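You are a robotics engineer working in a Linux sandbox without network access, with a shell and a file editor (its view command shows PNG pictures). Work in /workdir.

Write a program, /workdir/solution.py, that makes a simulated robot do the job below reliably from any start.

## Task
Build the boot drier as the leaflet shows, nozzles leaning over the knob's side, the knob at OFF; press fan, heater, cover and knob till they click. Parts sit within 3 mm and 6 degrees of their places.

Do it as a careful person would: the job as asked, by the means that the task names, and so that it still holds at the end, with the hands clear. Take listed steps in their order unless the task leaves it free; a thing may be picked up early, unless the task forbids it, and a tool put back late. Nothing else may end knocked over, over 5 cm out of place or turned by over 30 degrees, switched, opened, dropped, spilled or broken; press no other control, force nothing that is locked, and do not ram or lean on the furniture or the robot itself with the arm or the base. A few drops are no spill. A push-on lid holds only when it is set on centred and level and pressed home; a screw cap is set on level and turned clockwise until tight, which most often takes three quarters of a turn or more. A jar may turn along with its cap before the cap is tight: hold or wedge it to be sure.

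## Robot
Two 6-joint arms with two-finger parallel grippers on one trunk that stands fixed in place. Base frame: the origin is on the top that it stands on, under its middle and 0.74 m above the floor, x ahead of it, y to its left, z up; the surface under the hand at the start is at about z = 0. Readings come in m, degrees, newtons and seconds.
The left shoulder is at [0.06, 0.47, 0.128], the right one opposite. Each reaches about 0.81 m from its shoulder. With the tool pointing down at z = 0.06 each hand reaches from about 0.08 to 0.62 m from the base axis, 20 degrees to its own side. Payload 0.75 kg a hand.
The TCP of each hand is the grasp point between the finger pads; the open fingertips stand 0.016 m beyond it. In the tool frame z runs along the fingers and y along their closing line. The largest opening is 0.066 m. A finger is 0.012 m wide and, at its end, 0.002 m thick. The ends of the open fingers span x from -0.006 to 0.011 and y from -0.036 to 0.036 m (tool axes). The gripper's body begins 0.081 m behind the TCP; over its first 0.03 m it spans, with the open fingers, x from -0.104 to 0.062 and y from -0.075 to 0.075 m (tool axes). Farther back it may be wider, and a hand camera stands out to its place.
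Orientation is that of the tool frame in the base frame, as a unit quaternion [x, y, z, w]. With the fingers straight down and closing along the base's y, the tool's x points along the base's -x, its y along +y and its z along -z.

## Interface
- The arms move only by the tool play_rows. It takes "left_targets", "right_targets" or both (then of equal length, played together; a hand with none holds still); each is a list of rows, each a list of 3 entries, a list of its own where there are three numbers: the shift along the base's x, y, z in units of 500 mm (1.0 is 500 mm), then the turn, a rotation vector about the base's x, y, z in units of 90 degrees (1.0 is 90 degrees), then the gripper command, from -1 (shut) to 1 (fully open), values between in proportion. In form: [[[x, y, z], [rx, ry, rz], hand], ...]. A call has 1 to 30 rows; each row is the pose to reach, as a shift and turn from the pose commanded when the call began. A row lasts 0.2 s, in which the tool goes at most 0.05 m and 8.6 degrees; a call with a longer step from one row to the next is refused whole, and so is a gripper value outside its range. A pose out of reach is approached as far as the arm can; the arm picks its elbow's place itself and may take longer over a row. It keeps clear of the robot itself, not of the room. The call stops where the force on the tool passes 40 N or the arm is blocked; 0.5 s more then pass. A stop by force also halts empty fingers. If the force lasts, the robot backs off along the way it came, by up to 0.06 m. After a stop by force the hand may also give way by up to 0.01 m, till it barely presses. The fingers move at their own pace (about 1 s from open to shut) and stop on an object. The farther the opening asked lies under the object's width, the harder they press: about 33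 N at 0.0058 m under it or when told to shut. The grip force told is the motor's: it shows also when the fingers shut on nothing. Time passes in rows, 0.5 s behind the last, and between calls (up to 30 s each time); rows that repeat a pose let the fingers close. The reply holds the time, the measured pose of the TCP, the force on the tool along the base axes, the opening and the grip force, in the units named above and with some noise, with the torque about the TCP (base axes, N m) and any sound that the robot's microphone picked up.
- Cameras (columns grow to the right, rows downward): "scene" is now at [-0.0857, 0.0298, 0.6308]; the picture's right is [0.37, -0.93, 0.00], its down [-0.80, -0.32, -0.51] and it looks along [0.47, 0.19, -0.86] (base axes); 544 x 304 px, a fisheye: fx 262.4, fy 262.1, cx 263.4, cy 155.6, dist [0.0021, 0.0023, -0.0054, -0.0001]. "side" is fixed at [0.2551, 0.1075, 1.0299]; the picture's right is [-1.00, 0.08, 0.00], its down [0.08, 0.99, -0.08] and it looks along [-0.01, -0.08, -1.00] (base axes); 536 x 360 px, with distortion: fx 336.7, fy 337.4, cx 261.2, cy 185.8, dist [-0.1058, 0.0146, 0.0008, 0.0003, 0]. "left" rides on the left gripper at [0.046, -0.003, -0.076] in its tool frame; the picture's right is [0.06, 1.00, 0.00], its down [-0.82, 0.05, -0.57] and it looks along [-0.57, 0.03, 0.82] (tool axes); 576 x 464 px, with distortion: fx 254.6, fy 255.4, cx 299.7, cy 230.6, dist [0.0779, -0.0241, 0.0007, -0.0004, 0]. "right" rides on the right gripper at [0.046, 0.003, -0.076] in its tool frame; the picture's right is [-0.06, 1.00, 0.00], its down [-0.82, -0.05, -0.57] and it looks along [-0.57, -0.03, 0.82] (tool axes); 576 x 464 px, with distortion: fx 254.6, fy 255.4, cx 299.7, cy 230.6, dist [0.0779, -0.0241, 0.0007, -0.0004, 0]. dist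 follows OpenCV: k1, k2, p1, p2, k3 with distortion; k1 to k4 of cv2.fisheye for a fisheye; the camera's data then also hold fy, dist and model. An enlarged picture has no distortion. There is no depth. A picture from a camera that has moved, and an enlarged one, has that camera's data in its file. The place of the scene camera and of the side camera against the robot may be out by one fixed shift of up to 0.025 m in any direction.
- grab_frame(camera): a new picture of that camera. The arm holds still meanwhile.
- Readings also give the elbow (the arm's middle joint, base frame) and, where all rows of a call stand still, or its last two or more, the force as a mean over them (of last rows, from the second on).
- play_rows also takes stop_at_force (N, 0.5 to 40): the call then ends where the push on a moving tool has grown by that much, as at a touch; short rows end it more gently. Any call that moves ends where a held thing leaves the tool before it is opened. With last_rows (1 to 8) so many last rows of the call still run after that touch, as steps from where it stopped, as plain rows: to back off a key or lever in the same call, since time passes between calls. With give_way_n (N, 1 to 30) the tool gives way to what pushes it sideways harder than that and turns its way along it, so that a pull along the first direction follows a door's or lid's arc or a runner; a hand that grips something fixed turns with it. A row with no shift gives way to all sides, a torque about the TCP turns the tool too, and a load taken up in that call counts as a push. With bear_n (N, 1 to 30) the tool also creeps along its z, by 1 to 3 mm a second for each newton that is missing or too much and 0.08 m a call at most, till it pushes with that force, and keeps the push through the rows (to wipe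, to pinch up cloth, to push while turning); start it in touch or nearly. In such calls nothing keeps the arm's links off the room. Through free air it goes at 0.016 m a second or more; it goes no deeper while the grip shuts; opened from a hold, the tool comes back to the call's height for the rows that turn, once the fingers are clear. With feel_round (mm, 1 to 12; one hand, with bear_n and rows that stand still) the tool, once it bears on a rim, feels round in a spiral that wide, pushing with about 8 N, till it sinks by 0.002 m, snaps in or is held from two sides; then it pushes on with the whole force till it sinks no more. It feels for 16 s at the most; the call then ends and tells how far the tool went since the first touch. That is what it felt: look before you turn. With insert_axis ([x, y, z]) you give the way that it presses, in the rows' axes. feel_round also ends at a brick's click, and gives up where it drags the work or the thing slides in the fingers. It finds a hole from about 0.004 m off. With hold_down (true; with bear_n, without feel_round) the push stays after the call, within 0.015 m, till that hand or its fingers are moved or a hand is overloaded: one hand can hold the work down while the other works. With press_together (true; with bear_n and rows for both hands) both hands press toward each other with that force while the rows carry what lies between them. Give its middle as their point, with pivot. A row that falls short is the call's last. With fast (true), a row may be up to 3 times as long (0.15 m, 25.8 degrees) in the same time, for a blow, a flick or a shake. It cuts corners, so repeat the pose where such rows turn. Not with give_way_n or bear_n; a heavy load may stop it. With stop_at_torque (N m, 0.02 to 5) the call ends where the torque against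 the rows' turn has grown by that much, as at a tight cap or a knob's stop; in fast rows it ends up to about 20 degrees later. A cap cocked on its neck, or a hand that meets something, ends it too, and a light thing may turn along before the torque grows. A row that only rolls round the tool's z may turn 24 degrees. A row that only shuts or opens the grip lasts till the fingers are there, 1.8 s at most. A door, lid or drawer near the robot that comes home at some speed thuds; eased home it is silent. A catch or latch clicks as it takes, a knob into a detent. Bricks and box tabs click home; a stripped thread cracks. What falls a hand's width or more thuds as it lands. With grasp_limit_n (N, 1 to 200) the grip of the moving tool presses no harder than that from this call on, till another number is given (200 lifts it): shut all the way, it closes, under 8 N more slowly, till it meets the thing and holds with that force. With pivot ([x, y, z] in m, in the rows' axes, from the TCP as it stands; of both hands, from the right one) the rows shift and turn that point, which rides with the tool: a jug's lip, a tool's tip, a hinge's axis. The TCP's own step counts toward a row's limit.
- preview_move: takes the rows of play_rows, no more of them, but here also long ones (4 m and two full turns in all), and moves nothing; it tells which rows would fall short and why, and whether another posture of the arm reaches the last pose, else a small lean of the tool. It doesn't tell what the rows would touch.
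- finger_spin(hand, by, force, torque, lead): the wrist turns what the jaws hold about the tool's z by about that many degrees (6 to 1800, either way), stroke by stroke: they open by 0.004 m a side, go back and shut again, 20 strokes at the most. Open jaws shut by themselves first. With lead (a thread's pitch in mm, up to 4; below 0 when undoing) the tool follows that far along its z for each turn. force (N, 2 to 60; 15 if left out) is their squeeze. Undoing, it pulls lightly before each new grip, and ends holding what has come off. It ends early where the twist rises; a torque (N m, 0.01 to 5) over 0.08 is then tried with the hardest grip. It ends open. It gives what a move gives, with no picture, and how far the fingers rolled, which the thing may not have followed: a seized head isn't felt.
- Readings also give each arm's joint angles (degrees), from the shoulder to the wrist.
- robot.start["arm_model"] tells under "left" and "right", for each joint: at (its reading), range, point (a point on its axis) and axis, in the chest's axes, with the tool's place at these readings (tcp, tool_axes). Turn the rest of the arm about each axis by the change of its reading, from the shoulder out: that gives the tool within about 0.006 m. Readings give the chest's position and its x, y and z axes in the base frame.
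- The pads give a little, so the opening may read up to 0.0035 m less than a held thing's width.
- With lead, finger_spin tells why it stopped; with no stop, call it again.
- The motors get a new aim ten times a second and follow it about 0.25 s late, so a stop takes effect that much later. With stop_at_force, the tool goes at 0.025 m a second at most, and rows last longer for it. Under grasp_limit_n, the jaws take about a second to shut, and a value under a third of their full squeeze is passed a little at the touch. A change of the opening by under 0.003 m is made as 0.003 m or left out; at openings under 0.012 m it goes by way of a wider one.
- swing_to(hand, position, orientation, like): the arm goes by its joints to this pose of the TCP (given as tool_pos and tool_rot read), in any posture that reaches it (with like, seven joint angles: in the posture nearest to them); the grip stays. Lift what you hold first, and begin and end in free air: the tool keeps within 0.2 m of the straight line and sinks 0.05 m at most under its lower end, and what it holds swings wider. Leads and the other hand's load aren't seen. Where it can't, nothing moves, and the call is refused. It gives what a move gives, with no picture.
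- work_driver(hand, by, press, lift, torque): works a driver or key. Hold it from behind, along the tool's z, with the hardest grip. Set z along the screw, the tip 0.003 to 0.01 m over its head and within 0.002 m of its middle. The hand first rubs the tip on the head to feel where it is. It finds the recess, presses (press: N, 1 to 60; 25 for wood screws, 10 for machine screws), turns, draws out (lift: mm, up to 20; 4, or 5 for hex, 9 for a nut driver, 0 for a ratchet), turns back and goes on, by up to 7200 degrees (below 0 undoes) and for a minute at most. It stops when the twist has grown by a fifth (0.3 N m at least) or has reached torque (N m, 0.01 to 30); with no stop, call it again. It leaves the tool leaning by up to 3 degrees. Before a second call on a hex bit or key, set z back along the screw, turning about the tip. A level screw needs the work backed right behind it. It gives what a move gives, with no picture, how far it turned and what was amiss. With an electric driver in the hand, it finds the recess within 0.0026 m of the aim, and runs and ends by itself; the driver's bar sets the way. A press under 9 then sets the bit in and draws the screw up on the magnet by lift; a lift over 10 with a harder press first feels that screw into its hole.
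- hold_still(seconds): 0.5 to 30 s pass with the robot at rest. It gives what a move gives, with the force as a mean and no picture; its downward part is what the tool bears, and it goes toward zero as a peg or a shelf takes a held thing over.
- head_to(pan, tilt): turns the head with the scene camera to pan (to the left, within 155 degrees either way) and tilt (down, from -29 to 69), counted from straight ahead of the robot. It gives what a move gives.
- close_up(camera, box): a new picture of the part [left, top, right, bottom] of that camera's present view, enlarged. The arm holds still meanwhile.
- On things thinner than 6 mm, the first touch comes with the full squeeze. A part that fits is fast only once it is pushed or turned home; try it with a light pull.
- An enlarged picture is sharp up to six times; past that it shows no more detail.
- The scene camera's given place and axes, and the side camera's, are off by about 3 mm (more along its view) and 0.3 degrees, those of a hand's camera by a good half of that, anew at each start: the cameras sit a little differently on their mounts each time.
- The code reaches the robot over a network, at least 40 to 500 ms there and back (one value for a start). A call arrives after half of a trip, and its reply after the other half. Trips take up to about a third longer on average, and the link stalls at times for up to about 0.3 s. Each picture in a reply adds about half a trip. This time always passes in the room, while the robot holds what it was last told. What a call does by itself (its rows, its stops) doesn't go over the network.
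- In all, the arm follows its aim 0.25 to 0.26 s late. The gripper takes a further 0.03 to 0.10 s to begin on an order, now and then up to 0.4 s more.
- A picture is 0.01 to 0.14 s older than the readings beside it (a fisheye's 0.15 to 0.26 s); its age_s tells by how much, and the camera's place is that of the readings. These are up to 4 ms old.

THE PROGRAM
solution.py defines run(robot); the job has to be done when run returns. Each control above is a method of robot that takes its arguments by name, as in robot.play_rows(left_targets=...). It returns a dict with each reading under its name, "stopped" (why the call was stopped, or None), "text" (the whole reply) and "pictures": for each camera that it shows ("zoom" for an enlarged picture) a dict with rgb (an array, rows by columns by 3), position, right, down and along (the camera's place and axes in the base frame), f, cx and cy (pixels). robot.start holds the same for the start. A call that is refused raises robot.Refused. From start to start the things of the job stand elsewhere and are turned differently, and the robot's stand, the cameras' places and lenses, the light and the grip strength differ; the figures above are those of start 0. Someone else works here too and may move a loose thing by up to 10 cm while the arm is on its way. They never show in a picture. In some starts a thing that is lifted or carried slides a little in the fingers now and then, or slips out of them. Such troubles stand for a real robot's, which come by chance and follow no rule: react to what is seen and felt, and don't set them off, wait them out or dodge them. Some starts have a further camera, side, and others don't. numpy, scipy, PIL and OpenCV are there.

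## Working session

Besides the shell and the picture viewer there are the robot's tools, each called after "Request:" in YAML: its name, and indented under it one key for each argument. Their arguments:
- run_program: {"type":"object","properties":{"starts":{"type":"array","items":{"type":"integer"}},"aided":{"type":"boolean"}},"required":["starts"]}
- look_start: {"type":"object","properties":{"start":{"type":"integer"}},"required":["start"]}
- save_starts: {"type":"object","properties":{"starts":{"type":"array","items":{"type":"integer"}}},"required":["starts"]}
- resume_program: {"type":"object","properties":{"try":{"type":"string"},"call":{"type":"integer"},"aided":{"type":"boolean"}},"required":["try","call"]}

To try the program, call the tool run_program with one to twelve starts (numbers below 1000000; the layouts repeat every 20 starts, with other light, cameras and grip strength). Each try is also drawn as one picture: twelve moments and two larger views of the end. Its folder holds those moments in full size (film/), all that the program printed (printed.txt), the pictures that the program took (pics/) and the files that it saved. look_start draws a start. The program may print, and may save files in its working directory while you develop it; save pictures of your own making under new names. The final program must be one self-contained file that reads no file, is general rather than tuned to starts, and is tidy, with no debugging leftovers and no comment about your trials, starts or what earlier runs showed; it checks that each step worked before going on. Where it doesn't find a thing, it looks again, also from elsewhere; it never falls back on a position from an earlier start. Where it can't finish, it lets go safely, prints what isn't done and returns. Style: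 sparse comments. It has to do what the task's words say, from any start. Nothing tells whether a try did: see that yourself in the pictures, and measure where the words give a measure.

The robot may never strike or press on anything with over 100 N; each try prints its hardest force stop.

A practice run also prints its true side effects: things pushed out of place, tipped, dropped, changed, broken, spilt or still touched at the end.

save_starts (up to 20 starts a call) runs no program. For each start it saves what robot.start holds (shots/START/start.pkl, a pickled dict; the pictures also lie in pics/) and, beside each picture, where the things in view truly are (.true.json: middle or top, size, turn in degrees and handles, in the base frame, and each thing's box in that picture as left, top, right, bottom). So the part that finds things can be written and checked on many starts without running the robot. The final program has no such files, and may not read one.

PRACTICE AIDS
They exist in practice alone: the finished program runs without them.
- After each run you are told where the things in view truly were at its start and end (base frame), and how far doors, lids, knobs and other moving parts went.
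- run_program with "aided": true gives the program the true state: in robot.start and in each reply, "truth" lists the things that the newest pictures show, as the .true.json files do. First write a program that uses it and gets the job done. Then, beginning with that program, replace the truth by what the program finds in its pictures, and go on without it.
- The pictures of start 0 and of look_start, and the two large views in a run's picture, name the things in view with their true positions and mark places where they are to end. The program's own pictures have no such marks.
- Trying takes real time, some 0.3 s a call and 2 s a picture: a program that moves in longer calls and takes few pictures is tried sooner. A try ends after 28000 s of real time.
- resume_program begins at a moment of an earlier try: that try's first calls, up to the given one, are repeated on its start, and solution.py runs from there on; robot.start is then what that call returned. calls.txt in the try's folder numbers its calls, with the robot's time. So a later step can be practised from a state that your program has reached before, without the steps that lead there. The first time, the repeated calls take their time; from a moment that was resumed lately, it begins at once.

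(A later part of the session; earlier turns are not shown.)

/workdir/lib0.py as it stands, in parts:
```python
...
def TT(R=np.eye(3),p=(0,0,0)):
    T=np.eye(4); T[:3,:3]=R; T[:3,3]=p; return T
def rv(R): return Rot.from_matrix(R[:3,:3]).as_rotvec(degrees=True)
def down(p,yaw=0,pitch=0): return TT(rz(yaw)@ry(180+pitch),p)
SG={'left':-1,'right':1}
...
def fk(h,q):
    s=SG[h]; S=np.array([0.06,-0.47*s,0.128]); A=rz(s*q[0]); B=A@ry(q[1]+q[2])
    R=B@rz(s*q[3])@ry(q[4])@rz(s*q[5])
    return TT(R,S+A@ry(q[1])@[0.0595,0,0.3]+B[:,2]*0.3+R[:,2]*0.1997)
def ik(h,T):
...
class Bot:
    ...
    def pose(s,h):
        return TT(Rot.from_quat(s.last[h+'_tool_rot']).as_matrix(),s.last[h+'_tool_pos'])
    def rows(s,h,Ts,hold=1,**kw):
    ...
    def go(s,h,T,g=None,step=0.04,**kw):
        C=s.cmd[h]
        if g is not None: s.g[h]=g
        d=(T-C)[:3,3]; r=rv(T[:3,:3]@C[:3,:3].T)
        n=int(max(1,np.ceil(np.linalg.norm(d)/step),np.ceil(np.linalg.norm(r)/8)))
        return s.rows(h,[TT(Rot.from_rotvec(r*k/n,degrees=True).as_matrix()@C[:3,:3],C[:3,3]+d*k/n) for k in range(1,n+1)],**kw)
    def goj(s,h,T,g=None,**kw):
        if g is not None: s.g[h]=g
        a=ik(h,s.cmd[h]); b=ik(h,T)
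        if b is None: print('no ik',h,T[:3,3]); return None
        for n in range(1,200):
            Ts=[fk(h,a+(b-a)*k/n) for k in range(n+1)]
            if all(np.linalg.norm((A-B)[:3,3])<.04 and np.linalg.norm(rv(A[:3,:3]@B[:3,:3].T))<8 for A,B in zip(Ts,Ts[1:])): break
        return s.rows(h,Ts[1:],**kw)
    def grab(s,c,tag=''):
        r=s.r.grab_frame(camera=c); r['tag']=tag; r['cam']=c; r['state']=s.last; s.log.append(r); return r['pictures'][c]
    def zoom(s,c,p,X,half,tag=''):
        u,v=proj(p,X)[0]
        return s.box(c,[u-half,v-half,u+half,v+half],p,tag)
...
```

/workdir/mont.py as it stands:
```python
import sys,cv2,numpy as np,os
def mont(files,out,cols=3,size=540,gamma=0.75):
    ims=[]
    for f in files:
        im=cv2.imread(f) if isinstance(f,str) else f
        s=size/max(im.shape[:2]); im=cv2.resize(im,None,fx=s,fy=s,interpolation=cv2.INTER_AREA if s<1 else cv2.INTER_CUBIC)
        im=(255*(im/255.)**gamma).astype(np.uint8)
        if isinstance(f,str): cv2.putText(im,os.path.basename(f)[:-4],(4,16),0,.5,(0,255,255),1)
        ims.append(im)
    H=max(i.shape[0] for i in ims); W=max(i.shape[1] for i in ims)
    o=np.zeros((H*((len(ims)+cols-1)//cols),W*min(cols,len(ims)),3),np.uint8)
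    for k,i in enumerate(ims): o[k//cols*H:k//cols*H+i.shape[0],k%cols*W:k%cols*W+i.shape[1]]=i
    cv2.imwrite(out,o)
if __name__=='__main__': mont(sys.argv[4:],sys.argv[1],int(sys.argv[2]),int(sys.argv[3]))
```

View /workdir/v/a.png

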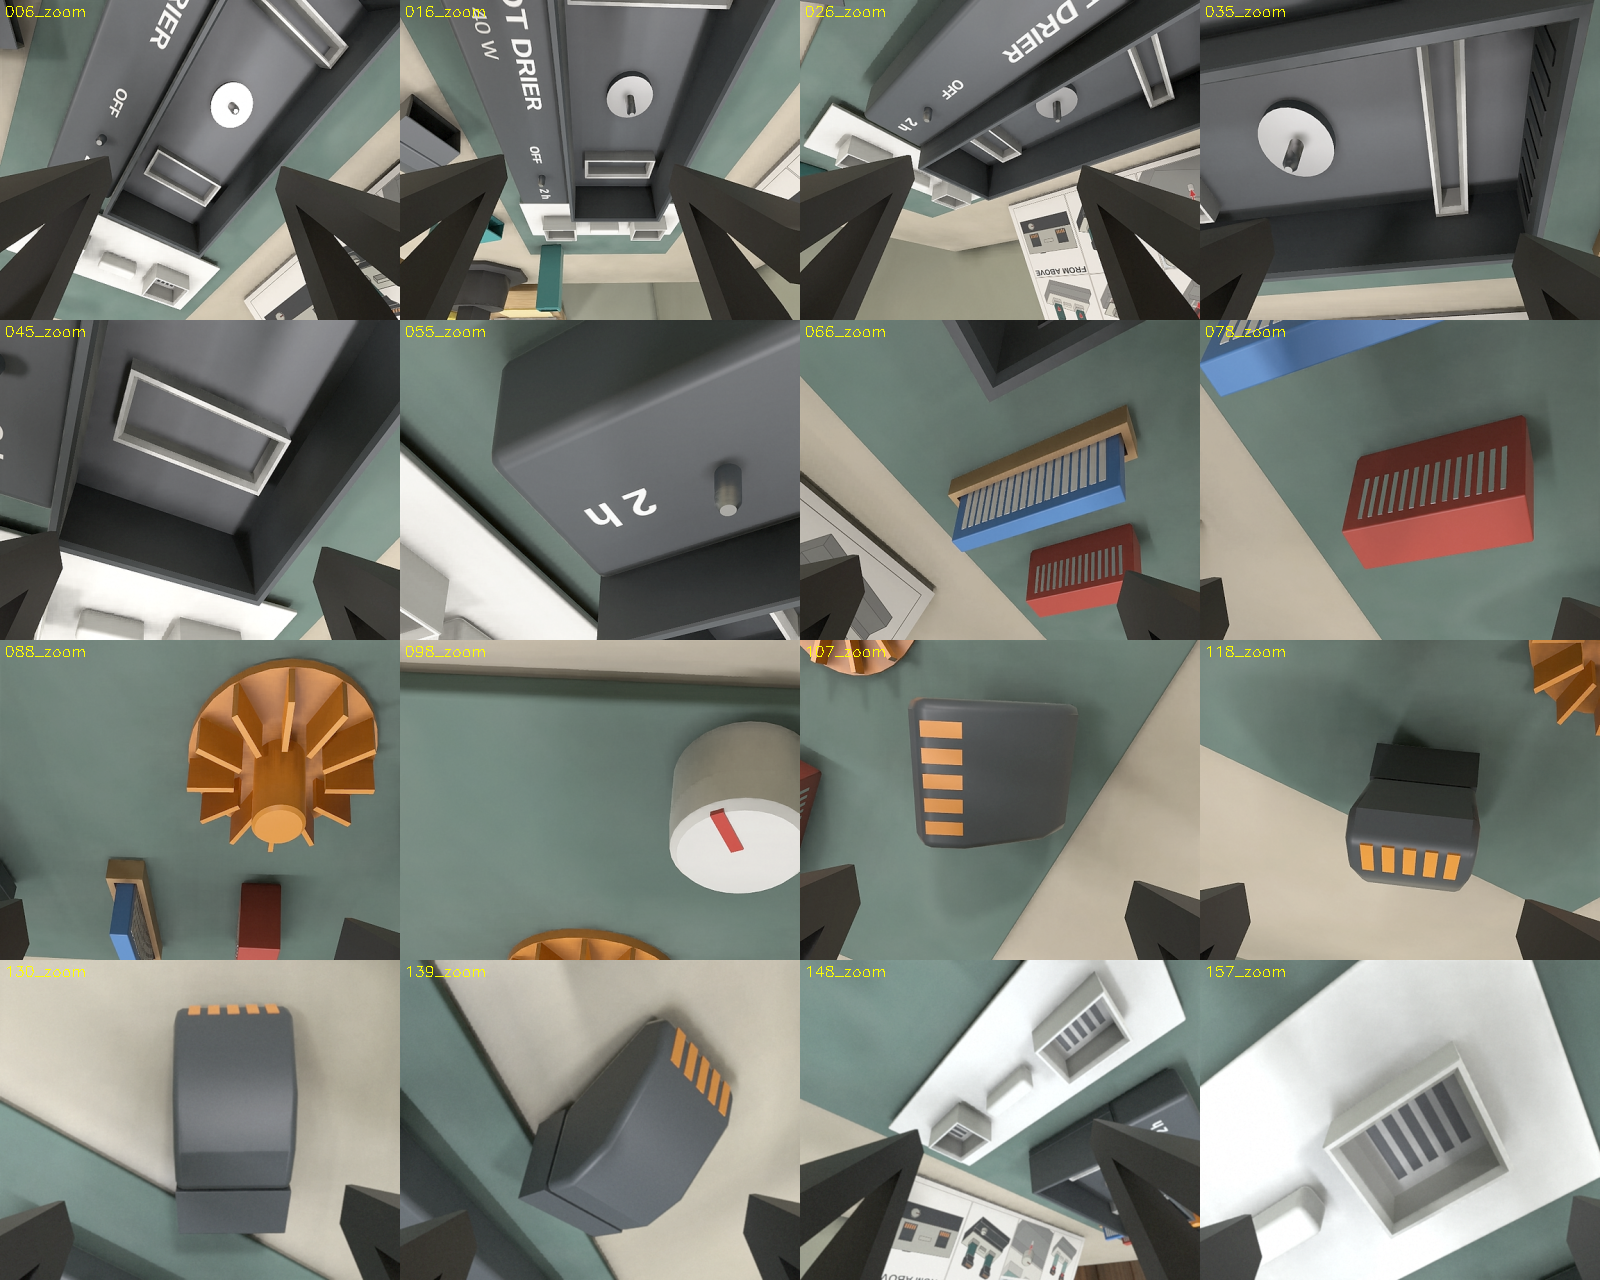

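```bash
cd /workdir && ls runs/005_start6/*.png && python3 mont.py v/a.png 3 500 runs/005_start6/g_1_0_b.png runs/005_start6/g_1_90_b.png runs/005_start6/g_-1_hand.png runs/005_start6/g_1_0_a.png runs/005_start6/g_1_90_a.png runs/005_start6/g_-1_0_a.png
cat > k1.py <<'E'
exec(open('lib0.py').read())
L=pickle.load(open('runs/005_start6/log.pkl','rb'))
def jac(h,q):
    T=fk(h,q); J=np.zeros((6,6))
    for i in range(6):
        d=np.zeros(6); d[i]=1e-3; U=fk(h,q+d); J[:3,i]=(U-T)[:3,3]/np.radians(1e-3); J[3:,i]=rv(U[:3,:3]@T[:3,:3].T)/1e-3
    return J
np.set_printoptions(precision=2,suppress=True,linewidth=200)
for h in('left','right'):
    D=[];Tq=[]
    for r in L:
        if r.get('tag')=='step' and r['hand']==h:
            P=TT(Rot.from_quat(r[h+'_tool_rot']).as_matrix(),r[h+'_tool_pos']); q=ik(h,P); qc=ik(h,r['cmd'])
            tau=jac(h,q).T@np.r_[r[h+'_ft_force'],r[h+'_ft_torque']]
            D.append(qc-q); Tq.append(tau)
            if h=='left': print(q-ik(h,L[[i for i,x in enumerate(L) if x.get('tag')=='step'][0]]['cmd']),qc-q,tau)
    D=np.array(D);Tq=np.array(Tq)
    for i in range(6):
        A=np.c_[np.radians(D[:,i]),np.ones(len(D))]; c=np.linalg.lstsq(A,Tq[:,i],rcond=None)[0]; print(h,i,c,np.std(Tq[:,i]-A@c),np.std(Tq[:,i]),np.std(D[:,i]))
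E
python3 k1.py
```

```text
runs/005_start6/film.png
runs/005_start6/g_-1_0_a.png
runs/005_start6/g_-1_90_a.png
runs/005_start6/g_-1_hand.png
runs/005_start6/g_1_0_a.png
runs/005_start6/g_1_0_b.png
runs/005_start6/g_1_90_a.png
runs/005_start6/g_1_90_b.png
runs/005_start6/g_1_hand.png
[-0.49 -0.14  0.05  0.88  0.11 -0.5 ] [ 0.49  0.14 -0.05 -0.88 -0.11  0.5 ] [ 0.31 -0.2  -0.7   0.12 -0.53 -0.01]
[-0.34 -0.09  0.3   1.3   0.64 -0.05] [ 0.59  0.34 -0.05 -0.8  -0.14  0.55] [ 0.01  0.02 -0.6  -0.06 -0.54 -0.03]
[-0.03 -0.19  0.71  1.6   0.95  0.11] [ 0.53  0.69 -0.21 -0.6   0.05  0.89] [-0.28 -0.35 -0.44 -0.14 -0.22 -0.  ]
[ 0.31 -0.05  0.82  2.06  1.92  1.11] [ 0.44  0.8  -0.07 -0.56 -0.42  0.39] [-0.59 -0.24  0.54 -0.31  0.47  0.02]
[0.34 0.01 1.29 2.89 1.94 1.47] [ 0.66  0.99 -0.29 -0.89  0.06  0.53] [-0.1  -0.34 -0.26 -0.08 -0.12 -0.  ]
[0.68 0.51 1.2  3.1  2.79 1.74] [ 0.57  0.74  0.05 -0.6  -0.29  0.76] [-0.02 -0.56 -0.45 -0.04 -0.11 -0.01]
[1.07 0.68 1.58 3.42 3.13 2.7 ] [ 0.43  0.82 -0.08 -0.42 -0.13  0.3 ] [ 0.11 -0.79 -0.69  0.03 -0.18 -0.  ]
[1.23 0.79 2.05 4.13 3.47 3.09] [ 0.52  0.96 -0.3  -0.63  0.03  0.41] [ 0.36 -0.9  -0.24  0.14  0.24 -0.02]
[1.21 0.92 2.01 3.9  3.68 2.71] [ 0.29  0.58 -0.51 -0.9  -0.68  0.29] [ 0.33  0.13  0.48  0.15  0.36 -0.02]
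[1.02 0.97 1.95 3.47 3.   2.09] [ 0.23  0.28 -0.7  -0.97 -0.5   0.41] [-0.12  0.31  0.41 -0.03  0.25  0.02]
[0.66 0.87 1.92 3.06 2.43 1.84] [ 0.34  0.13 -0.92 -1.06 -0.43  0.16] [ 0.25  0.6   0.59  0.1   0.22 -0.  ]
[0.56 0.88 1.25 2.27 2.23 1.26] [ 0.19 -0.13 -0.5  -0.77 -0.73  0.24] [0.34 0.86 0.73 0.21 0.2  0.02]
[0.25 0.89 1.22 1.94 1.64 0.99] [ 0.25 -0.39 -0.72 -0.94 -0.64  0.01] [-0.08  0.57 -0.04  0.01 -0.26  0.04]
[0.09 0.89 0.78 1.4  1.32 0.56] [ 0.16 -0.64 -0.53 -0.9  -0.82 -0.06] [ 0.2   0.92  0.22  0.11 -0.25 -0.01]
[-0.18  0.71  0.77  0.98  0.54 -0.12] [ 0.18 -0.71 -0.77 -0.98 -0.54  0.12] [-0.09  1.    0.34  0.01 -0.18  0.01]
[-0.66  0.51  0.53  0.73  0.05 -1.06] [ 0.41 -0.76 -0.78 -1.23 -0.55  0.56] [ 0.14  0.89  0.05  0.08 -0.33 -0.01]
[-0.69  0.14  0.24 -0.03 -0.45 -1.58] [ 0.19 -0.64 -0.74 -0.97 -0.55  0.58] [ 0.06  0.81  0.03  0.03 -0.3  -0.01]
[-1.2   0.08 -0.2  -0.4  -0.94 -2.04] [ 0.45 -0.83 -0.55 -1.1  -0.56  0.54] [ 0.46  0.67  0.15  0.26 -0.14  0.01]
[-1.33 -0.13 -0.7  -0.98 -1.36 -2.43] [ 0.33 -0.87 -0.3  -1.02 -0.64  0.43] [ 0.27  0.75 -0.06  0.17 -0.34  0.04]
[-1.56 -0.27 -0.85 -1.39 -1.76 -3.1 ] [ 0.31 -0.98 -0.4  -1.11 -0.74  0.6 ] [ 0.17  0.77  0.04  0.09 -0.29 -0.02]
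[-1.78 -0.73 -0.96 -2.01 -2.42 -3.27] [ 0.28 -0.77 -0.54 -0.99 -0.58  0.27] [ 0.01  0.64  0.13  0.   -0.15 -0.  ]
[-2.01 -0.7  -1.47 -2.3  -2.7  -3.97] [ 0.26 -1.05 -0.28 -1.2  -0.8   0.47] [-0.25  0.49  0.04 -0.04 -0.25  0.02]
[-2.2  -1.1  -1.58 -2.87 -3.47 -4.72] [ 0.2  -0.9  -0.42 -1.13 -0.53  0.72] [ 0.32  0.89  0.06  0.19 -0.34  0.  ]
[-2.6  -1.29 -1.81 -3.31 -3.85 -4.95] [ 0.35 -0.96 -0.44 -1.19 -0.65  0.45] [-0.33  0.66 -0.14 -0.08 -0.39  0.03]
[-2.43 -1.32 -1.92 -3.38 -3.8  -4.88] [ 0.43 -0.68 -0.08 -0.62 -0.2   0.88] [-0.06  0.27 -1.15 -0.07 -1.03  0.02]
[-2.4  -1.29 -1.9  -2.63 -3.22 -4.46] [ 0.65 -0.46  0.15 -0.87 -0.28  0.96] [-0.21 -0.16 -1.2  -0.16 -0.94 -0.02]
[-1.99 -1.34 -1.53 -2.19 -2.47 -3.62] [ 0.49 -0.16  0.03 -0.81 -0.53  0.62] [ 0.4   0.32 -0.18  0.13 -0.33  0.01]
[-1.8  -1.32 -1.37 -1.78 -1.96 -3.44] [ 0.55  0.07  0.12 -0.72 -0.54  0.94] [ 0.2  -0.2  -0.11 -0.02 -0.06 -0.04]
[-1.57 -1.37 -0.77 -1.29 -1.88 -2.77] [ 0.57  0.37 -0.23 -0.71 -0.12  0.77] [-0.29 -0.57 -0.86 -0.16 -0.4  -0.03]
[-1.23 -1.37 -0.68 -0.99 -1.22 -1.97] [ 0.48  0.62 -0.07 -0.51 -0.28  0.47] [ 0.24 -0.34 -0.29  0.07 -0.14  0.02]
[-1.24 -1.33 -0.47 -0.04 -0.84 -2.12] [ 0.74  0.83 -0.03 -0.96 -0.16  1.12] [-0.11 -0.35 -0.09 -0.04  0.03  0.02]
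[-0.71 -0.94 -0.43  0.02 -0.09 -1.1 ] [ 0.46  0.69  0.18 -0.52 -0.41  0.6 ] [ 0.13 -0.49 -0.54 -0.01 -0.21 -0.01]
[-0.71 -0.93 -0.3   0.08 -0.14 -1.11] [ 0.46  0.68  0.05 -0.58 -0.36  0.61] [-0.31 -0.71 -0.62 -0.15 -0.15 -0.02]
[-0.66 -0.88 -0.29 -0.01 -0.13 -1.04] [ 0.41  0.63  0.04 -0.49 -0.37  0.54] [-0.15 -0.18 -0.11 -0.12  0.01 -0.01]
[-0.67 -0.84 -0.28  0.05 -0.09 -1.06] [ 0.42  0.59  0.03 -0.55 -0.41  0.56] [-0.12  0.02  0.12 -0.06  0.07 -0.  ]
left 0 [-18.98   0.17] 0.24245794098684684 0.24742708174025901 0.14891447675629682
left 1 [-40.47   0.15] 0.295040510256036 0.5653028991705179 0.6827511424987086
left 2 [-53.68  -0.4 ] 0.3560321399155282 0.45684984000882406 0.3055397364835983
left 3 [-12.25  -0.17] 0.11326692045402699 0.12319898037866824 0.22674883432111087
left 4 [-9.77 -0.25] 0.305715842883764 0.3084691555949678 0.24127308209632
left 5 [-1.3   0.01] 0.019038289710208794 0.019937892410717445 0.26098725842244397
right 0 [-21.71   0.07] 0.21539486580611897 0.23082313004286592 0.21894839363026267
right 1 [-46.56  -0.19] 0.313179792178703 0.5920806633636091 0.6183304463626939
right 2 [-48.78  -0.6 ] 0.5544259607341151 0.6270094912685581 0.3439532155240507
right 3 [-14.44  -0.16] 0.1155709914450029 0.12446199286183489 0.1832987197803964
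right 4 [-29.75  -0.2 ] 0.38661391501755993 0.41843324891377526 0.3082662913181497
right 5 [-1.53  0.01] 0.02288380461561493 0.024256772807631787 0.3019679714332368
```

View /workdir/v/a.png

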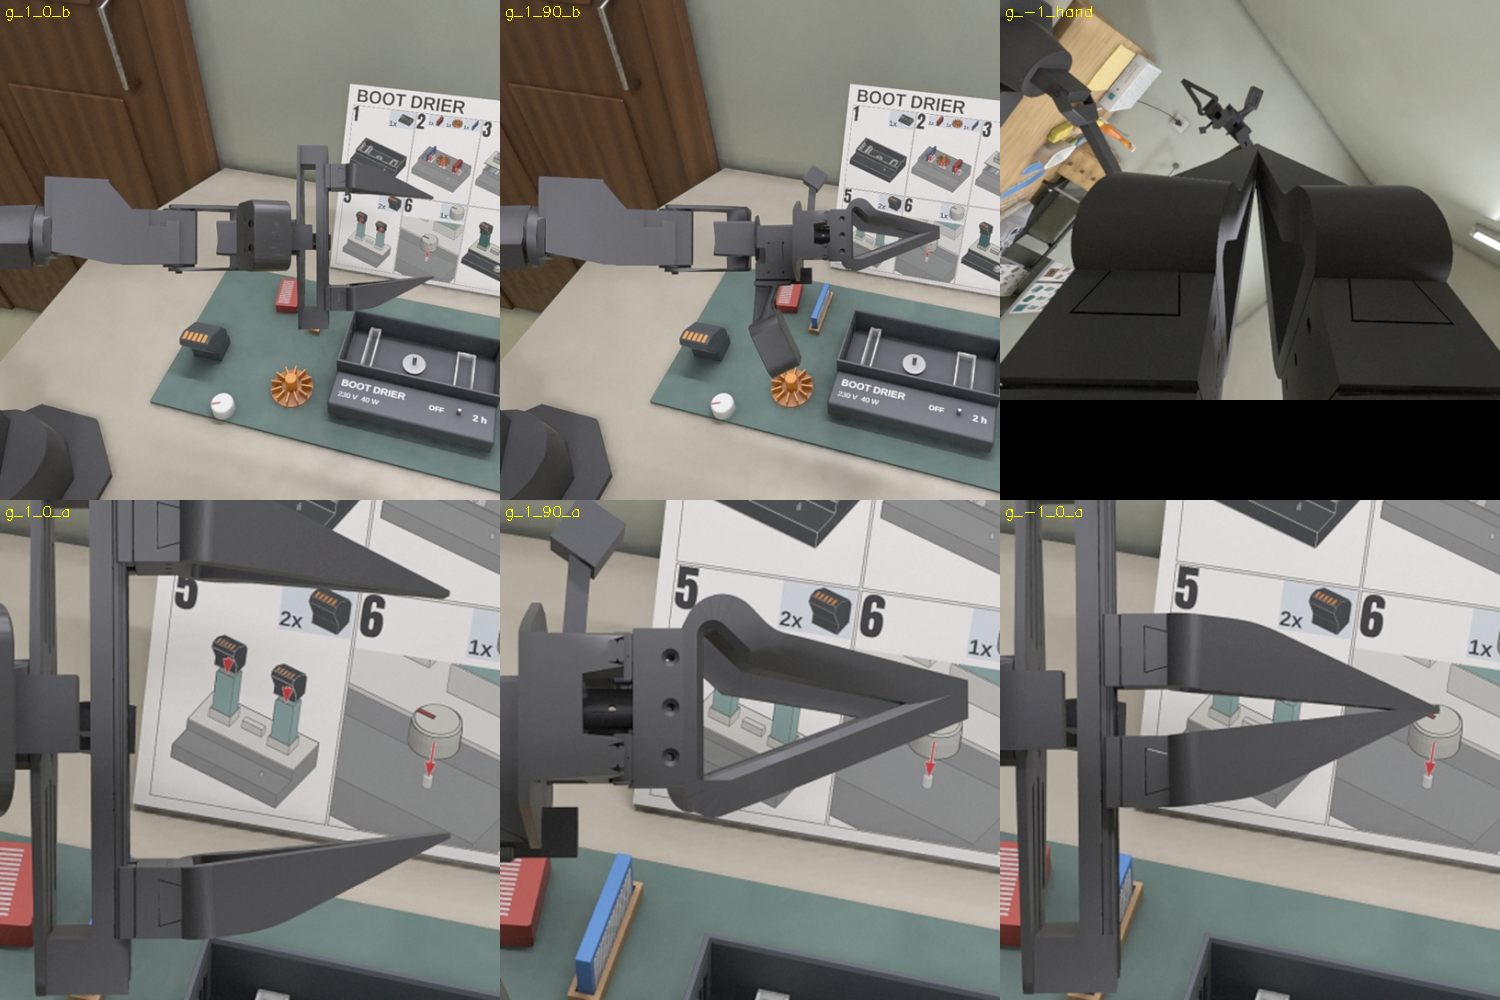

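```bash
cd /workdir && cp lib0.py solution.py && cat >> solution.py <<'E'
def run(robot):
    import io,contextlib
    b=Bot(robot)
    f=open('out.txt','w')
    with contextlib.redirect_stdout(f):
      for h,p in(('left',[.17,.03,.06]),('right',[.15,-.12,.06])):
        s=SG[h]
        b.goj(h,down([p[0],p[1],.2],s*70),g=-1); b.go(h,down(p,s*70),hold=3)
        z=p[2]; print('steps')
        while z>-.09:
            z-=.006
            r=b.rows(h,[down([p[0],p[1],z],s*70)],hold=2); r['tag']='press'
            if r['stopped'] or r[h+'_ft_force'][2]>22: break
        z=z+(0.016-z)*.4
        b.go(h,down([p[0],p[1],z],s*70)); q=ik(h,b.cmd[h]); print('joints')
        for i in range(6):
            for sg in(1,-1,0):
                d=np.zeros(6); d[i]=sg*(1.2 if i<3 else 2.5)
                b.rows(h,[fk(h,q+d)],hold=3)['tag']='joint'
        b.go(h,down([p[0],p[1],.04],s*70))
        print('stop_at_force')
        r=b.go(h,down([p[0],p[1],-.04],s*70),stop_at_force=8); print(r['text'].split('\n')[:2])
        b.cmd[h]=b.pose(h)
        b.rows(h,[b.cmd[h]],hold=3)
        print('bear')
        for n in(10,20):
            r=b.rows(h,[b.cmd[h]],hold=14,bear_n=n); b.cmd[h]=b.pose(h)
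            b.rows(h,[b.cmd[h]],hold=3)
        for k in range(6): b.go(h,TT(p=[0,0,.012])@b.cmd[h])
        b.go(h,down([p[0],p[1],.2],s*70)); b.goj(h,down([.25,-.45*s,.28]))
    pickle.dump(b.log,open('log.pkl','wb'))
E
```

```text
(no output)
```

Request:
run_program:
  starts: [6]
  aided: true

```text
start 6: the program ran to its end; ended at 137 s after 93 calls; force stops 4, the hardest at 46 N; side effects: none; picture: runs/006_start6/film.png
truly, at the start (base frame, m): drier case middle [0.32, 0.025, 0.034], turned -90.0 degrees; air filter middle [0.41, 0.19, 0.024], turned -90.0 degrees; air tube middle [0.43, -0.28, 0.061], turned -90.0 degrees; toe nozzle middle [0.295, 0.327, 0.04], turned -89.0 degrees; air tube middle [0.367, -0.266, 0.061], turned 123.0 degrees; toe nozzle middle [0.224, -0.26, 0.04], turned 32.0 degrees; fan wheel middle [0.273, 0.191, 0.021], turned -24.0 degrees; heater block middle [0.426, 0.248, 0.015], turned -176.0 degrees; drier cover middle [0.38, -0.155, 0.022], turned 5.0 degrees; timer knob middle [0.22, 0.27, 0.015], turned -65.0 degrees; drier kit board middle [0.34, 0.025, 0.008], turned -90.0 degrees; drier leaflet middle [0.615, -0.001, 0.133], turned -89.0 degrees
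truly, at the end (base frame, m): drier case middle [0.32, 0.025, 0.034], turned -90.0 degrees; air filter middle [0.41, 0.19, 0.024], turned -90.0 degrees; air tube middle [0.43, -0.28, 0.061], turned -90.0 degrees; toe nozzle middle [0.295, 0.327, 0.04], turned -89.0 degrees; air tube middle [0.367, -0.266, 0.061], turned 123.0 degrees; toe nozzle middle [0.224, -0.26, 0.04], turned 32.0 degrees; fan wheel middle [0.273, 0.191, 0.021], turned -24.0 degrees; heater block middle [0.426, 0.248, 0.015], turned -176.0 degrees; drier cover middle [0.38, -0.155, 0.022], turned 5.0 degrees; timer knob middle [0.22, 0.27, 0.015], turned -65.0 degrees
```

```bash
cd /workdir && cut -c1-230 runs/006_start6/out.txt | sed 's/  */ /g'
```

```text
1 left 2.6 [0.17 0.03 0.2 ] err [ 0.7 -1.3 -5.1] [1.2 1.4 0.4] F [1.6, -5.4, 2.4] gap 0.0 
2 left 4.6 [0.17 0.03 0.06] err [2. 1.6 8.7] [-0.6 0.7 0.4] F [-0.1, -0.2, 2.6] gap 0.0 
steps
3 left 5.8 [0.17 0.03 0.054] err [1.3 2.3 7.6] [-0.6 0.8 0.4] F [0.1, -0.5, 1.2] gap 0.0 
4 left 7.0 [0.17 0.03 0.048] err [1.6 2.4 6.8] [-0.6 0.8 0.4] F [0.8, -0.8, 1.5] gap 0.0 
5 left 8.2 [0.17 0.03 0.042] err [1.2 2.9 7.6] [-0.6 0.8 0.4] F [0.1, -0.6, 1.8] gap 0.0 
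6 left 9.4 [0.17 0.03 0.036] err [1.4 1.6 7.6] [-0.6 0.7 0.4] F [-0.6, -0.5, 1.5] gap 0.0 
7 left 10.6 [0.17 0.03 0.03] err [1.6 1.3 7.9] [-0.6 0.7 0.4] F [-0.2, -0.4, 1.9] gap 0.0 
8 left 11.8 [0.17 0.03 0.024] err [1.3 2.3 8.1] [-0.6 0.7 0.4] F [1.2, -1.0, 1.4] gap 0.0 
9 left 12.9 [0.17 0.03 0.018] err [1.2 2.7 8. ] [-0.6 0.7 0.4] F [-0.3, -0.1, 1.3] gap 0.0 
10 left 14.2 [0.17 0.03 0.012] err [0.9 3.2 7.2] [-0.6 0.7 0.4] F [0.7, -0.5, 1.6] gap 0.0 
11 left 15.3 [0.17 0.03 0.006] err [0.8 2.7 8.2] [-0.6 0.7 0.4] F [-0.2, 0.3, 6.6] gap 0.0 
12 left 16.5 [0.17 0.03 0. ] err [ 0.9 2.7 14.2] [-0.6 0.7 0.4] F [-0.3, 7.0, 18.8] gap 0.0 
13 left 17.7 [ 0.17 0.03 -0.006] err [ 0.9 2.8 20.2] [-0.8 0.6 0.4] F [-3.4, 12.8, 29.7] gap 0.0 
14 left 18.7 [0.17 0.03 0.0028] err [ 0.9 2.8 11.5] [-0.8 0.6 0.4] F [-0.8, 6.1, 13.3] gap 0.0 
joints
15 left 20.1 [0.1608 0.0278 0.0028] err [ 9.9 4.9 11.4] [-0.7 0.5 1.3] F [0.6, 8.5, 13.4] gap 0.0 
16 left 21.5 [0.1792 0.0324 0.0028] err [-8.2 0.4 11.5] [-0.8 1.1 -1.1] F [-2.4, 5.7, 13.5] gap 0.0 
17 left 22.9 [0.17 0.03 0.0028] err [ 0.8 2.7 11.4] [-0.7 0.6 0.1] F [-1.3, 5.7, 11.5] gap 0.0 
18 left 24.3 [ 0.1693 0.0326 -0.0067] err [ 1.6 0.1 20.9] [-1.6 0.4 0.1] F [-2.8, 10.6, 22.2] gap 0.0 
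19 left 25.7 [0.1706 0.0276 0.0123] err [0.2 5. 1.9] [0.7 1. 0.1] F [-0.6, 0.8, 3.8] gap 0.0 
20 left 27.1 [0.17 0.03 0.0028] err [ 0.8 2.7 11.4] [-0.5 0.6 0.1] F [-1.3, 4.4, 14.4] gap 0.0 
21 left 28.5 [ 0.1682 0.0373 -0.0025] err [ 2.6 -4.5 16.8] [-2.2 0.3 0.1] F [0.8, -4.3, 15.8] gap 0.0 
22 left 29.9 [0.1718 0.0228 0.0082] err [-0.4 8.6 6.3] [0.5 0.9 0.1] F [-2.1, 9.1, 7.9] gap 0.0 
23 left 31.3 [0.17 0.03 0.0028] err [ 1.4 1.4 11.8] [-0.9 0.5 0.1] F [-0.1, 2.0, 14.5] gap 0.0 
24 left 32.7 [0.1628 0.0281 0.0029] err [ 9. 3.3 11.6] [-0.8 -0. 0.3] F [1.9, 5.0, 11.1] gap 0.0 
25 left 34.1 [0.1772 0.0317 0.0029] err [-6.7 -0.8 11.5] [-1. 1.2 -0.1] F [-3.8, 4.3, 12.5] gap 0.0 
26 left 35.5 [0.17 0.03 0.0028] err [ 1.3 1.1 11.6] [-0.8 0.3 -0.3] F [-0.2, 5.9, 10.5] gap 0.0 
27 left 36.9 [0.1679 0.0385 0.003 ] err [ 1.4 -2.3 11.3] [-1.5 0.5 0.1] F [-0.3, -2.6, 6.3] gap 0.0 
28 left 37.9 [0.1721 0.0215 0.003 ] err [-4.8 11.3 11.5] [2. 1.3 0. ] F [0.5, -1.1, -0.1] gap 0.0002 stopped in row 3 (left hand): the force on the tool passed its limit at 40 N (the readings are from after the stop); the command
29 left 39.4 [0.17 0.03 0.0028] err [-0.6 3.8 11.5] [0.1 0.2 0.1] F [-4.8, 14.3, 18.3] gap 0.0 
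30 left 40.8 [0.17 0.03 0.0028] err [-0.7 3.7 11.5] [ 0.1 0.2 -0.7] F [-3.9, 13.9, 20.5] gap 0.0 
31 left 42.2 [0.17 0.03 0.0028] err [-0.4 3.4 11.5] [0.1 0.2 0.1] F [-4.5, 15.9, 18.4] gap 0.0 
32 left 43.6 [0.17 0.03 0.0028] err [-0.5 3.3 11.5] [ 0.1 0.2 -0.6] F [-3.7, 13.2, 18.7] gap 0.0 
33 left 44.6 [0.17 0.03 0.04] err [ 1.7 4.4 -10.9] [ 1.5 0.6 -0.2] F [-0.6, -1.1, -2.3] gap 0.0 
stop_at_force
34 left 46.9 [ 0.17 0.03 -0.04] err [ 3.3 -1.6 54.2] [-0.4 0. -0.2] F [0.6, -0.6, 0.0] gap 0.0 stopped in row 2 (left hand): the force on the tool changed by as much as was asked; the commanded pose now lies on the row's line, 
['clock: 46.9', 'left_tool_pos: [0.1733, 0.0284, 0.0142]']
35 left 48.3 [0.1733 0.0284 0.0142] err [-0.3 1.7 0.1] [ 0.5 0.2 -0. ] F [0.0, 1.3, -0.3] gap 0.0 
bear
36 left 51.9 [0.1733 0.0284 0.0142] err [-0.2 1.2 0.1] [ 0.2 0. -0. ] F [-0.9, 4.4, 10.6] gap 0.0 
37 left 53.3 [0.1731 0.0296 0.0143] err [0. 0. 0.] [0. 0. 0.] F [-1.2, 4.0, 9.4] gap 0.0 
38 left 56.9 [0.1731 0.0296 0.0143] err [0. 0.1 0. ] [-0.2 -0. 0. ] F [-2.7, 9.6, 19.8] gap 0.0 
39 left 58.3 [0.1731 0.0297 0.0143] err [0. 0. 0.] [0. 0. 0.] F [-2.4, 9.4, 19.9] gap 0.0 
40 left 59.3 [0.1731 0.0297 0.0263] err [ -0.3 1. -11.9] [ 0.3 0.1 -0. ] F [-1.0, 2.2, -0.5] gap 0.0 
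41 left 60.3 [0.1731 0.0297 0.0383] err [ -1.1 3.8 -21. ] [ 1.7 0.4 -0. ] F [-1.0, 0.3, -2.6] gap 0.0 
42 left 61.3 [0.1731 0.0297 0.0503] err [ -1.1 3.6 -23.9] [ 1.9 0.5 -0.1] F [-0.6, -0.8, -3.3] gap 0.0 
43 left 62.3 [0.1731 0.0297 0.0623] err [ -1.1 2.9 -23.8] [ 1.9 0.5 -0.1] F [0.8, -1.5, -1.6] gap 0.0 
44 left 63.3 [0.1731 0.0297 0.0743] err [ -1. 2.8 -24.1] [ 1.9 0.5 -0.1] F [0.8, -0.6, -2.4] gap 0.0 
45 left 64.3 [0.1731 0.0297 0.0863] err [ -1. 3. -23.9] [ 1.9 0.5 -0.1] F [1.1, -0.9, -2.3] gap 0.0 
46 left 65.7 [0.17 0.03 0.2 ] err [ 1.7 -0.2 -19.5] [1.9 0.3 0.2] F [-0.3, 0.3, -2.0] gap 0.0 
47 left 69.7 [0.25 0.45 0.28] err [ 4.1 -4.1 -7.9] [ 0.2 0.3 -0.1] F [3.0, -0.5, 0.5] gap 0.0 
48 right 72.3 [ 0.15 -0.12 0.2 ] err [ 2.7 -1.5 0.6] [ 0.2 0.5 -0.6] F [-0.2, 1.8, 1.2] gap 0.0 
49 right 74.3 [ 0.15 -0.12 0.06] err [ 1.6 -1.7 5.9] [ 0.6 0.6 -0.2] F [0.3, 0.4, 1.0] gap 0.0 
steps
50 right 75.5 [ 0.15 -0.12 0.054] err [ 1.5 -2. 5.7] [ 0.6 0.6 -0.2] F [0.3, 1.0, 1.5] gap 0.0 
51 right 76.7 [ 0.15 -0.12 0.048] err [ 1.9 -0.7 4.8] [ 0.6 0.6 -0.4] F [0.4, 0.2, 2.4] gap 0.0 
52 right 77.8 [ 0.15 -0.12 0.042] err [ 1.4 -2. 5.2] [ 0.6 0.6 -0.4] F [0.3, 0.8, 1.6] gap 0.0 
53 right 79.0 [ 0.15 -0.12 0.036] err [ 1.2 -1.8 4.4] [ 0.6 0.6 -0.4] F [0.8, 0.3, 1.5] gap 0.0 
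54 right 80.2 [ 0.15 -0.12 0.03] err [ 1.1 -1.5 5. ] [ 0.6 0.6 -0.4] F [0.1, 0.9, 3.2] gap 0.0 
55 right 81.4 [ 0.15 -0.12 0.024] err [ 1.4 -0.8 5.5] [ 0.6 0.6 -0.4] F [0.5, 0.9, 1.3] gap 0.0 
56 right 82.7 [ 0.15 -0.12 0.018] err [ 1. -1.5 5. ] [ 0.6 0.6 -0.4] F [0.5, 0.6, 2.6] gap 0.0 
57 right 83.9 [ 0.15 -0.12 0.012] err [ 0.7 -1.4 5.3] [ 0.6 0.6 -0.4] F [0.3, 0.1, 1.5] gap 0.0 
58 right 85.1 [ 0.15 -0.12 0.006] err [ 1. -1.1 9.9] [ 0.6 0.6 -0.4] F [-0.4, -6.2, 19.5] gap 0.0 
59 right 86.3 [ 0.15 -0.12 0. ] err [-0.6 -0.5 16.1] [ 1.2 0.5 -0.2] F [0.4, 0.9, 0.2] gap 0.0 stopped in row 3 (right hand): the force on the tool passed its limit at 43 N (the readings are from after the stop); the commanded 
60 right 87.3 [ 0.15 -0.12 0.0064] err [ 0.2 -0.4 9.8] [ 0.7 -0. -0.2] F [-3.1, -11.1, 22.3] gap 0.0 
joints
61 right 88.7 [ 0.1427 -0.1182 0.0064] err [ 7.4 -2.2 9.8] [ 0.4 -0.3 -0.8] F [0.2, -11.9, 20.2] gap 0.0 
62 right 90.1 [ 0.1573 -0.122 0.0064] err [-7.1 1.8 9.8] [0.4 0.2 1.1] F [-6.9, -11.2, 21.4] gap 0.0 
63 right 91.5 [ 0.15 -0.12 0.0064] err [ 0.2 -0.3 9.8] [ 0.4 0. -0.1] F [-4.0, -10.0, 20.7] gap 0.0 
64 right 92.7 [ 0.1493 -0.1225 -0.0011] err [ 0.9 2.2 17.3] [ 1.6 -0.3 -0.1] F [0.3, 0.7, 4.4] gap 0.0 stopped in row 4 (right hand): the force on the tool passed its limit at 42 N (the readings are from after the stop); the comm
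65 right 94.1 [ 0.1506 -0.1176 0.014 ] err [-0.6 -2.7 2.2] [-0.6 0.1 -0.1] F [-2.2, -7.1, 13.6] gap 0.0002 
66 right 95.5 [ 0.15 -0.12 0.0064] err [ 0. -0.3 9.8] [ 0.7 -0.4 -0.1] F [-3.1, -10.6, 25.7] gap 0.0002 
67 right 96.9 [ 0.1479 -0.1281 0.0017] err [ 2.2 7.6 14.5] [ 2.1 -0.6 -0.1] F [0.3, -3.7, 24.4] gap 0.0002 
68 right 98.3 [ 0.1521 -0.112 0.0112] err [-2.1 -8.1 5. ] [-1. 0.3 -0.1] F [-5.0, -20.5, 22.1] gap 0.0002 
69 right 99.7 [ 0.15 -0.12 0.0064] err [ 0.1 -0.3 9.8] [ 0.4 -0.2 -0.1] F [-3.1, -12.6, 26.8] gap 0.0002 
70 right 101.1 [ 0.1436 -0.1183 0.0065] err [ 6.6 -2.1 9.6] [ 0.3 -0.5 -0.1] F [0.5, -14.7, 23.6] gap 0.0008 
71 right 102.5 [ 0.1564 -0.1215 0.0065] err [-6.9 1.9 9.6] [ 0.5 0.2 -0. ] F [-5.6, -12.5, 23.6] gap 0.0 
72 right 103.9 [ 0.15 -0.12 0.0064] err [-0.2 0.1 9.6] [ 0.4 -0.6 0.5] F [-2.2, -14.0, 24.7] gap 0.0 
73 right 105.3 [ 0.1478 -0.1284 0.0066] err [2.5 8.3 9.4] [ 2.2 -0.9 0.2] F [1.3, 2.3, 9.8] gap 0.0 
74 right 106.4 [ 0.1522 -0.1116 0.0066] err [-2.2 -8.7 9.4] [-1.8 0.3 0.2] F [0.2, 1.1, 5.1] gap 0.0 stopped in row 3 (right hand): the force on the tool passed its limit at 46 N (the readings are from after the stop); the com
75 right 107.8 [ 0.15 -0.12 0.0064] err [ 0. -0.3 9.6] [ 0.6 -0.3 0.2] F [-2.7, -11.5, 22.3] gap 0.0002 
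76 right 109.3 [ 0.15 -0.12 0.0064] err [ 0.3 -0.2 9.6] [ 0.4 -0.3 0.7] F [-2.2, -11.2, 20.7] gap 0.0002 
77 right 110.7 [ 0.15 -0.12 0.0064] err [-0.2 -0.1 9.6] [ 0.6 -0. -0.7] F [-2.7, -10.9, 22.8] gap 0.0002 
78 right 112.1 [ 0.15 -0.12 0.0064] err [ 0. -0.1 9.6] [ 0.5 -0.1 0.6] F [-2.0, -11.5, 24.5] gap 0.0002 
79 right 113.1 [ 0.15 -0.12 0.04] err [-1.5 -3.8 -6.4] [-0.9 0.3 0.2] F [0.1, 0.7, -2.9] gap 0.0 
stop_at_force
80 right 115.3 [ 0.15 -0.12 -0.04] err [ 0.4 1.9 55.9] [ 0.5 -0.1 0.2] F [0.7, 0.2, -0.8] gap 0.0 stopped in row 1 (right hand): the force on the tool changed by as much as was asked; the commanded pose now lies on the row's lin
['clock: 115.3', 'left_tool_pos: [0.253, 0.4465, 0.2713]']
81 right 116.7 [ 0.1504 -0.1181 0.0159] err [-1.1 -1.1 0.3] [-0.4 -0. -0.2] F [1.1, -0.4, -1.0] gap 0.0 
bear
82 right 120.3 [ 0.1504 -0.1181 0.0159] err [-0.8 0.2 0.2] [ 0.1 -0.1 -0.2] F [0.1, -2.9, 5.3] gap 0.0002 
83 right 121.7 [ 0.1496 -0.1179 0.0161] err [0. 0. 0.] [0. 0. 0.] F [-1.6, -1.7, 5.9] gap 0.0 
84 right 125.3 [ 0.1496 -0.1179 0.0161] err [ 0. -0.1 0. ] [0.1 0.1 0. ] F [-2.5, -7.3, 18.4] gap 0.0002 
85 right 126.7 [ 0.1496 -0.118 0.0161] err [0. 0. 0.] [0. 0. 0.] F [-1.8, -7.7, 18.4] gap 0.0002 
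86 right 127.7 [ 0.1496 -0.118 0.0281] err [ -1. -3.9 -11.9] [-1.2 0.3 0. ] F [-0.2, -1.5, -1.0] gap 0.0 
87 right 128.7 [ 0.1496 -0.118 0.0401] err [ -1.1 -3.8 -15. ] [-1.7 0.4 0. ] F [-0.5, 0.0, -1.9] gap 0.0 
88 right 129.7 [ 0.1496 -0.118 0.0521] err [ -1. -4. -15.3] [-1.7 0.4 0. ] F [0.3, -0.6, -2.9] gap 0.0 
89 right 130.7 [ 0.1496 -0.118 0.0641] err [ -0.9 -3.6 -14.7] [-1.7 0.4 0. ] F [0.0, 1.1, -1.9] gap 0.0 
90 right 131.7 [ 0.1496 -0.118 0.0761] err [ -0.8 -3.6 -16.6] [-1.7 0.4 0. ] F [-0.2, -0.5, -1.5] gap 0.0 
91 right 132.7 [ 0.1496 -0.118 0.0881] err [ -0.9 -4.1 -15. ] [-1.7 0.4 0. ] F [-0.1, 1.0, -2.3] gap 0.0 
92 right 134.1 [ 0.15 -0.12 0.2 ] err [ -0.4 -0.2 -16. ] [-1.5 0.3 0. ] F [1.1, 0.7, -2.7] gap 0.0 
93 right 137.3 [ 0.25 -0.45 0.28] err [ 2. 3.2 -6.8] [-0.2 0.3 -0.1] F [2.1, 0.5, 1.4] gap 0.0 
```

```bash
cd /workdir && cat > k2.py <<'E'
exec(open('lib0.py').read())
L=pickle.load(open('runs/006_start6/log.pkl','rb'))
def jac(h,q):
    T=fk(h,q); J=np.zeros((6,6))
    for i in range(6):
        d=np.zeros(6); d[i]=1e-3; U=fk(h,q+d); J[:3,i]=(U-T)[:3,3]/np.radians(1e-3); J[3:,i]=rv(U[:3,:3]@T[:3,:3].T)/1e-3
    return J
np.set_printoptions(precision=2,suppress=True,linewidth=200)
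for i,r in enumerate(L):
    if r['stopped']: print(i+1,r['stopped'])
for i in list(range(8,28))+list(range(55,58))+[34,35,36,37,38]:
    r=L[i];h=r['hand']
    P=TT(Rot.from_quat(r[h+'_tool_rot']).as_matrix(),r[h+'_tool_pos']); q=ik(h,P); qc=ik(h,r['cmd'])
    tau=jac(h,q).T@np.r_[r[h+'_mean force'] if h+'_mean force' in r else r[h+'_ft_force'],r[h+'_ft_torque']]
    print(i+1,qc-q,-tau)
q=ik('left',down([.17,.03,.014],-70)); J=jac('left',q)
K=np.array([43,265,227,10.4,37.1,10.4]); C=J@np.diag(1/K)@J.T
print(np.linalg.inv(C[:3,:3])/1000)
print([k for k in L[37] if k not in L[0]], [l for l in L[37]['text'].split('\n')][-4:])
E
python3 k2.py
```

```text
28 stopped in row 3 (left hand): the force on the tool passed its limit at 40 N (the readings are from after the stop); the commanded pose is now the measured one
34 stopped in row 2 (left hand): the force on the tool changed by as much as was asked; the commanded pose now lies on the row's line, as far along as the tool got
59 stopped in row 3 (right hand): the force on the tool passed its limit at 43 N (the readings are from after the stop); the commanded pose is now the measured one
64 stopped in row 4 (right hand): the force on the tool passed its limit at 42 N (the readings are from after the stop); the commanded pose is now the measured one
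74 stopped in row 3 (right hand): the force on the tool passed its limit at 46 N (the readings are from after the stop); the commanded pose is now the measured one
80 stopped in row 1 (right hand): the force on the tool changed by as much as was asked; the commanded pose now lies on the row's line, as far along as the tool got
9 [ 0.61  1.37 -0.61 -0.97 -0.34  0.71] [0.02 0.64 0.46 0.08 0.01 0.05]
10 [ 0.58  1.4  -0.85 -0.98 -0.13  0.71] [ 0.04  0.65  0.38  0.04 -0.03  0.01]
11 [ 0.56  1.43 -0.69 -0.99 -0.32  0.7 ] [0.16 1.82 1.14 0.11 0.   0.03]
12 [ 0.57  2.03 -0.4  -0.99 -1.21  0.71] [ 0.17  7.28  2.17  0.04 -1.58 -0.  ]
13 [ 0.54  2.79 -0.41 -0.92 -1.71  0.65] [ 0.17 11.21  2.46  0.03 -3.14  0.01]
14 [ 0.54  1.91 -0.8  -0.92 -0.44  0.65] [ 0.33  5.16  1.17  0.12 -1.33 -0.  ]
15 [ 1.68  1.85 -0.71 -0.81 -0.54  0.79] [ 1.22  5.21  0.78  0.42 -1.57 -0.05]
16 [-0.43  1.79 -0.59 -1.47 -0.74  1.41] [-0.91  5.26  1.19 -0.27 -1.3   0.08]
17 [ 0.52  1.8  -0.62 -0.9  -0.67  0.88] [ 0.08  4.41  0.75  0.01 -1.21  0.04]
18 [ 0.56  2.85 -0.37 -0.97 -1.03  0.95] [ 0.16  8.72  2.18  0.02 -1.94  0.01]
19 [ 0.55  0.44 -0.35 -0.97 -1.04  0.93] [ 0.2   2.35  0.8   0.06 -0.45 -0.01]
20 [ 0.52  1.71 -0.46 -0.88 -0.9   0.86] [ 0.02  5.48  1.84  0.02 -1.02  0.03]
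21 [ 0.54  2.    0.24 -0.94 -0.21  0.91] [ 0.02  7.5   5.32 -0.08  0.57 -0.01]
22 [ 0.56  1.6  -1.41 -0.9  -0.89  0.9 ] [ 0.07  2.35 -1.62  0.03 -2.14  0.01]
23 [ 0.53  1.75 -0.45 -0.83 -0.55  0.84] [ 0.31  6.22  3.03  0.1  -0.54  0.05]
24 [ 1.3   1.74 -0.48 -0.24 -0.49  1.1 ] [ 1.36  4.31  1.08  0.62 -0.95  0.08]
25 [-0.24  1.66 -0.34 -1.62 -0.61  0.75] [-0.82  4.52  1.13 -0.44 -1.04 -0.06]
26 [ 0.4   1.65 -0.32 -0.54 -0.64  0.98] [ 0.07  4.43  1.09  0.13 -1.03  0.06]
27 [ 0.47  1.49 -0.07 -0.92 -0.04  0.88] [0.02 2.61 2.17 0.05 0.6  0.03]
28 [ 0.12  1.84 -0.63 -0.97 -3.45  0.57] [ 0.03  8.27 -0.2  -0.05 -3.38 -0.04]
56 [ 0.59  1.01 -0.33 -0.88 -0.25  0.78] [ 0.07  0.53  0.49  0.06 -0.03  0.01]
57 [ 0.54  1.05 -0.33 -0.89 -0.3   0.75] [0.02 0.56 0.53 0.04 0.08 0.02]
58 [ 0.58  1.58 -0.01 -0.89 -1.14  0.79] [ 0.19  5.53  1.68  0.13 -1.45  0.05]
35 [ 0.03 -0.03  0.08 -0.04 -0.62  0.05] [ 0.02 -0.11 -0.3  -0.02 -0.11  0.  ]
36 [ 0.01  0.12 -0.18  0.01 -0.1   0.  ] [-0.16  4.41  1.17 -0.06 -0.99 -0.01]
37 [0. 0. 0. 0. 0. 0.] [-0.11  4.    1.04  0.01 -0.94  0.05]
38 [ 0.01  0.11 -0.19 -0.02  0.24  0.02] [-0.14  8.08  1.85 -0.04 -2.08  0.02]
39 [0. 0. 0. 0. 0. 0.] [-0.23  7.5   1.54 -0.08 -2.09  0.02]
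[[ 0.17 -0.15 -0.1 ]
 [-0.15  0.71  0.4 ]
 [-0.1   0.4   1.16]]
['left_mean force', 'right_mean force', 'stops so far'] ['chest position: [0.0, -0.0001, 0.128]', 'chest axes: [[1.0, 0.0, 0.0001], [0.0, 1.0, 0.0], [-0.0001, 0.0, 1.0]]', 'head pan, tilt: [14.5, 68.8]', 'stops so far: 1, the hardest at 40 N']
```

```bash
cd /workdir && cp lib0.py solution.py && cat >> solution.py <<'E'
def run(robot):
    import io,contextlib
    b=Bot(robot); t0=time.time()
    with contextlib.redirect_stdout(io.StringIO()):
        for h in('left','right'): b.goj(h,down([.22,-.47*SG[h],.28]))
        robot.head_to(pan=0,tilt=62); robot.hold_still(seconds=0.5)
        p=b.grab('scene','whole'); truth=b.log[-1]['truth']
        for y in(.225,-.205): b.zoom('scene',p,np.array([.25,y,0]),95,'tile')
        for t in truth:
            if 'board' in t['name'] or 'leaflet' in t['name']: continue
            b.zoom('scene',p,np.array(t['centre']),55 if t['size'][0]>.2 else 45,t['name'])
    pickle.dump([r for r in b.log if 'cam' in r],open('log.pkl','wb'))
    print(round(t0),round(time.time()))
E
```

```text
(no output)
```

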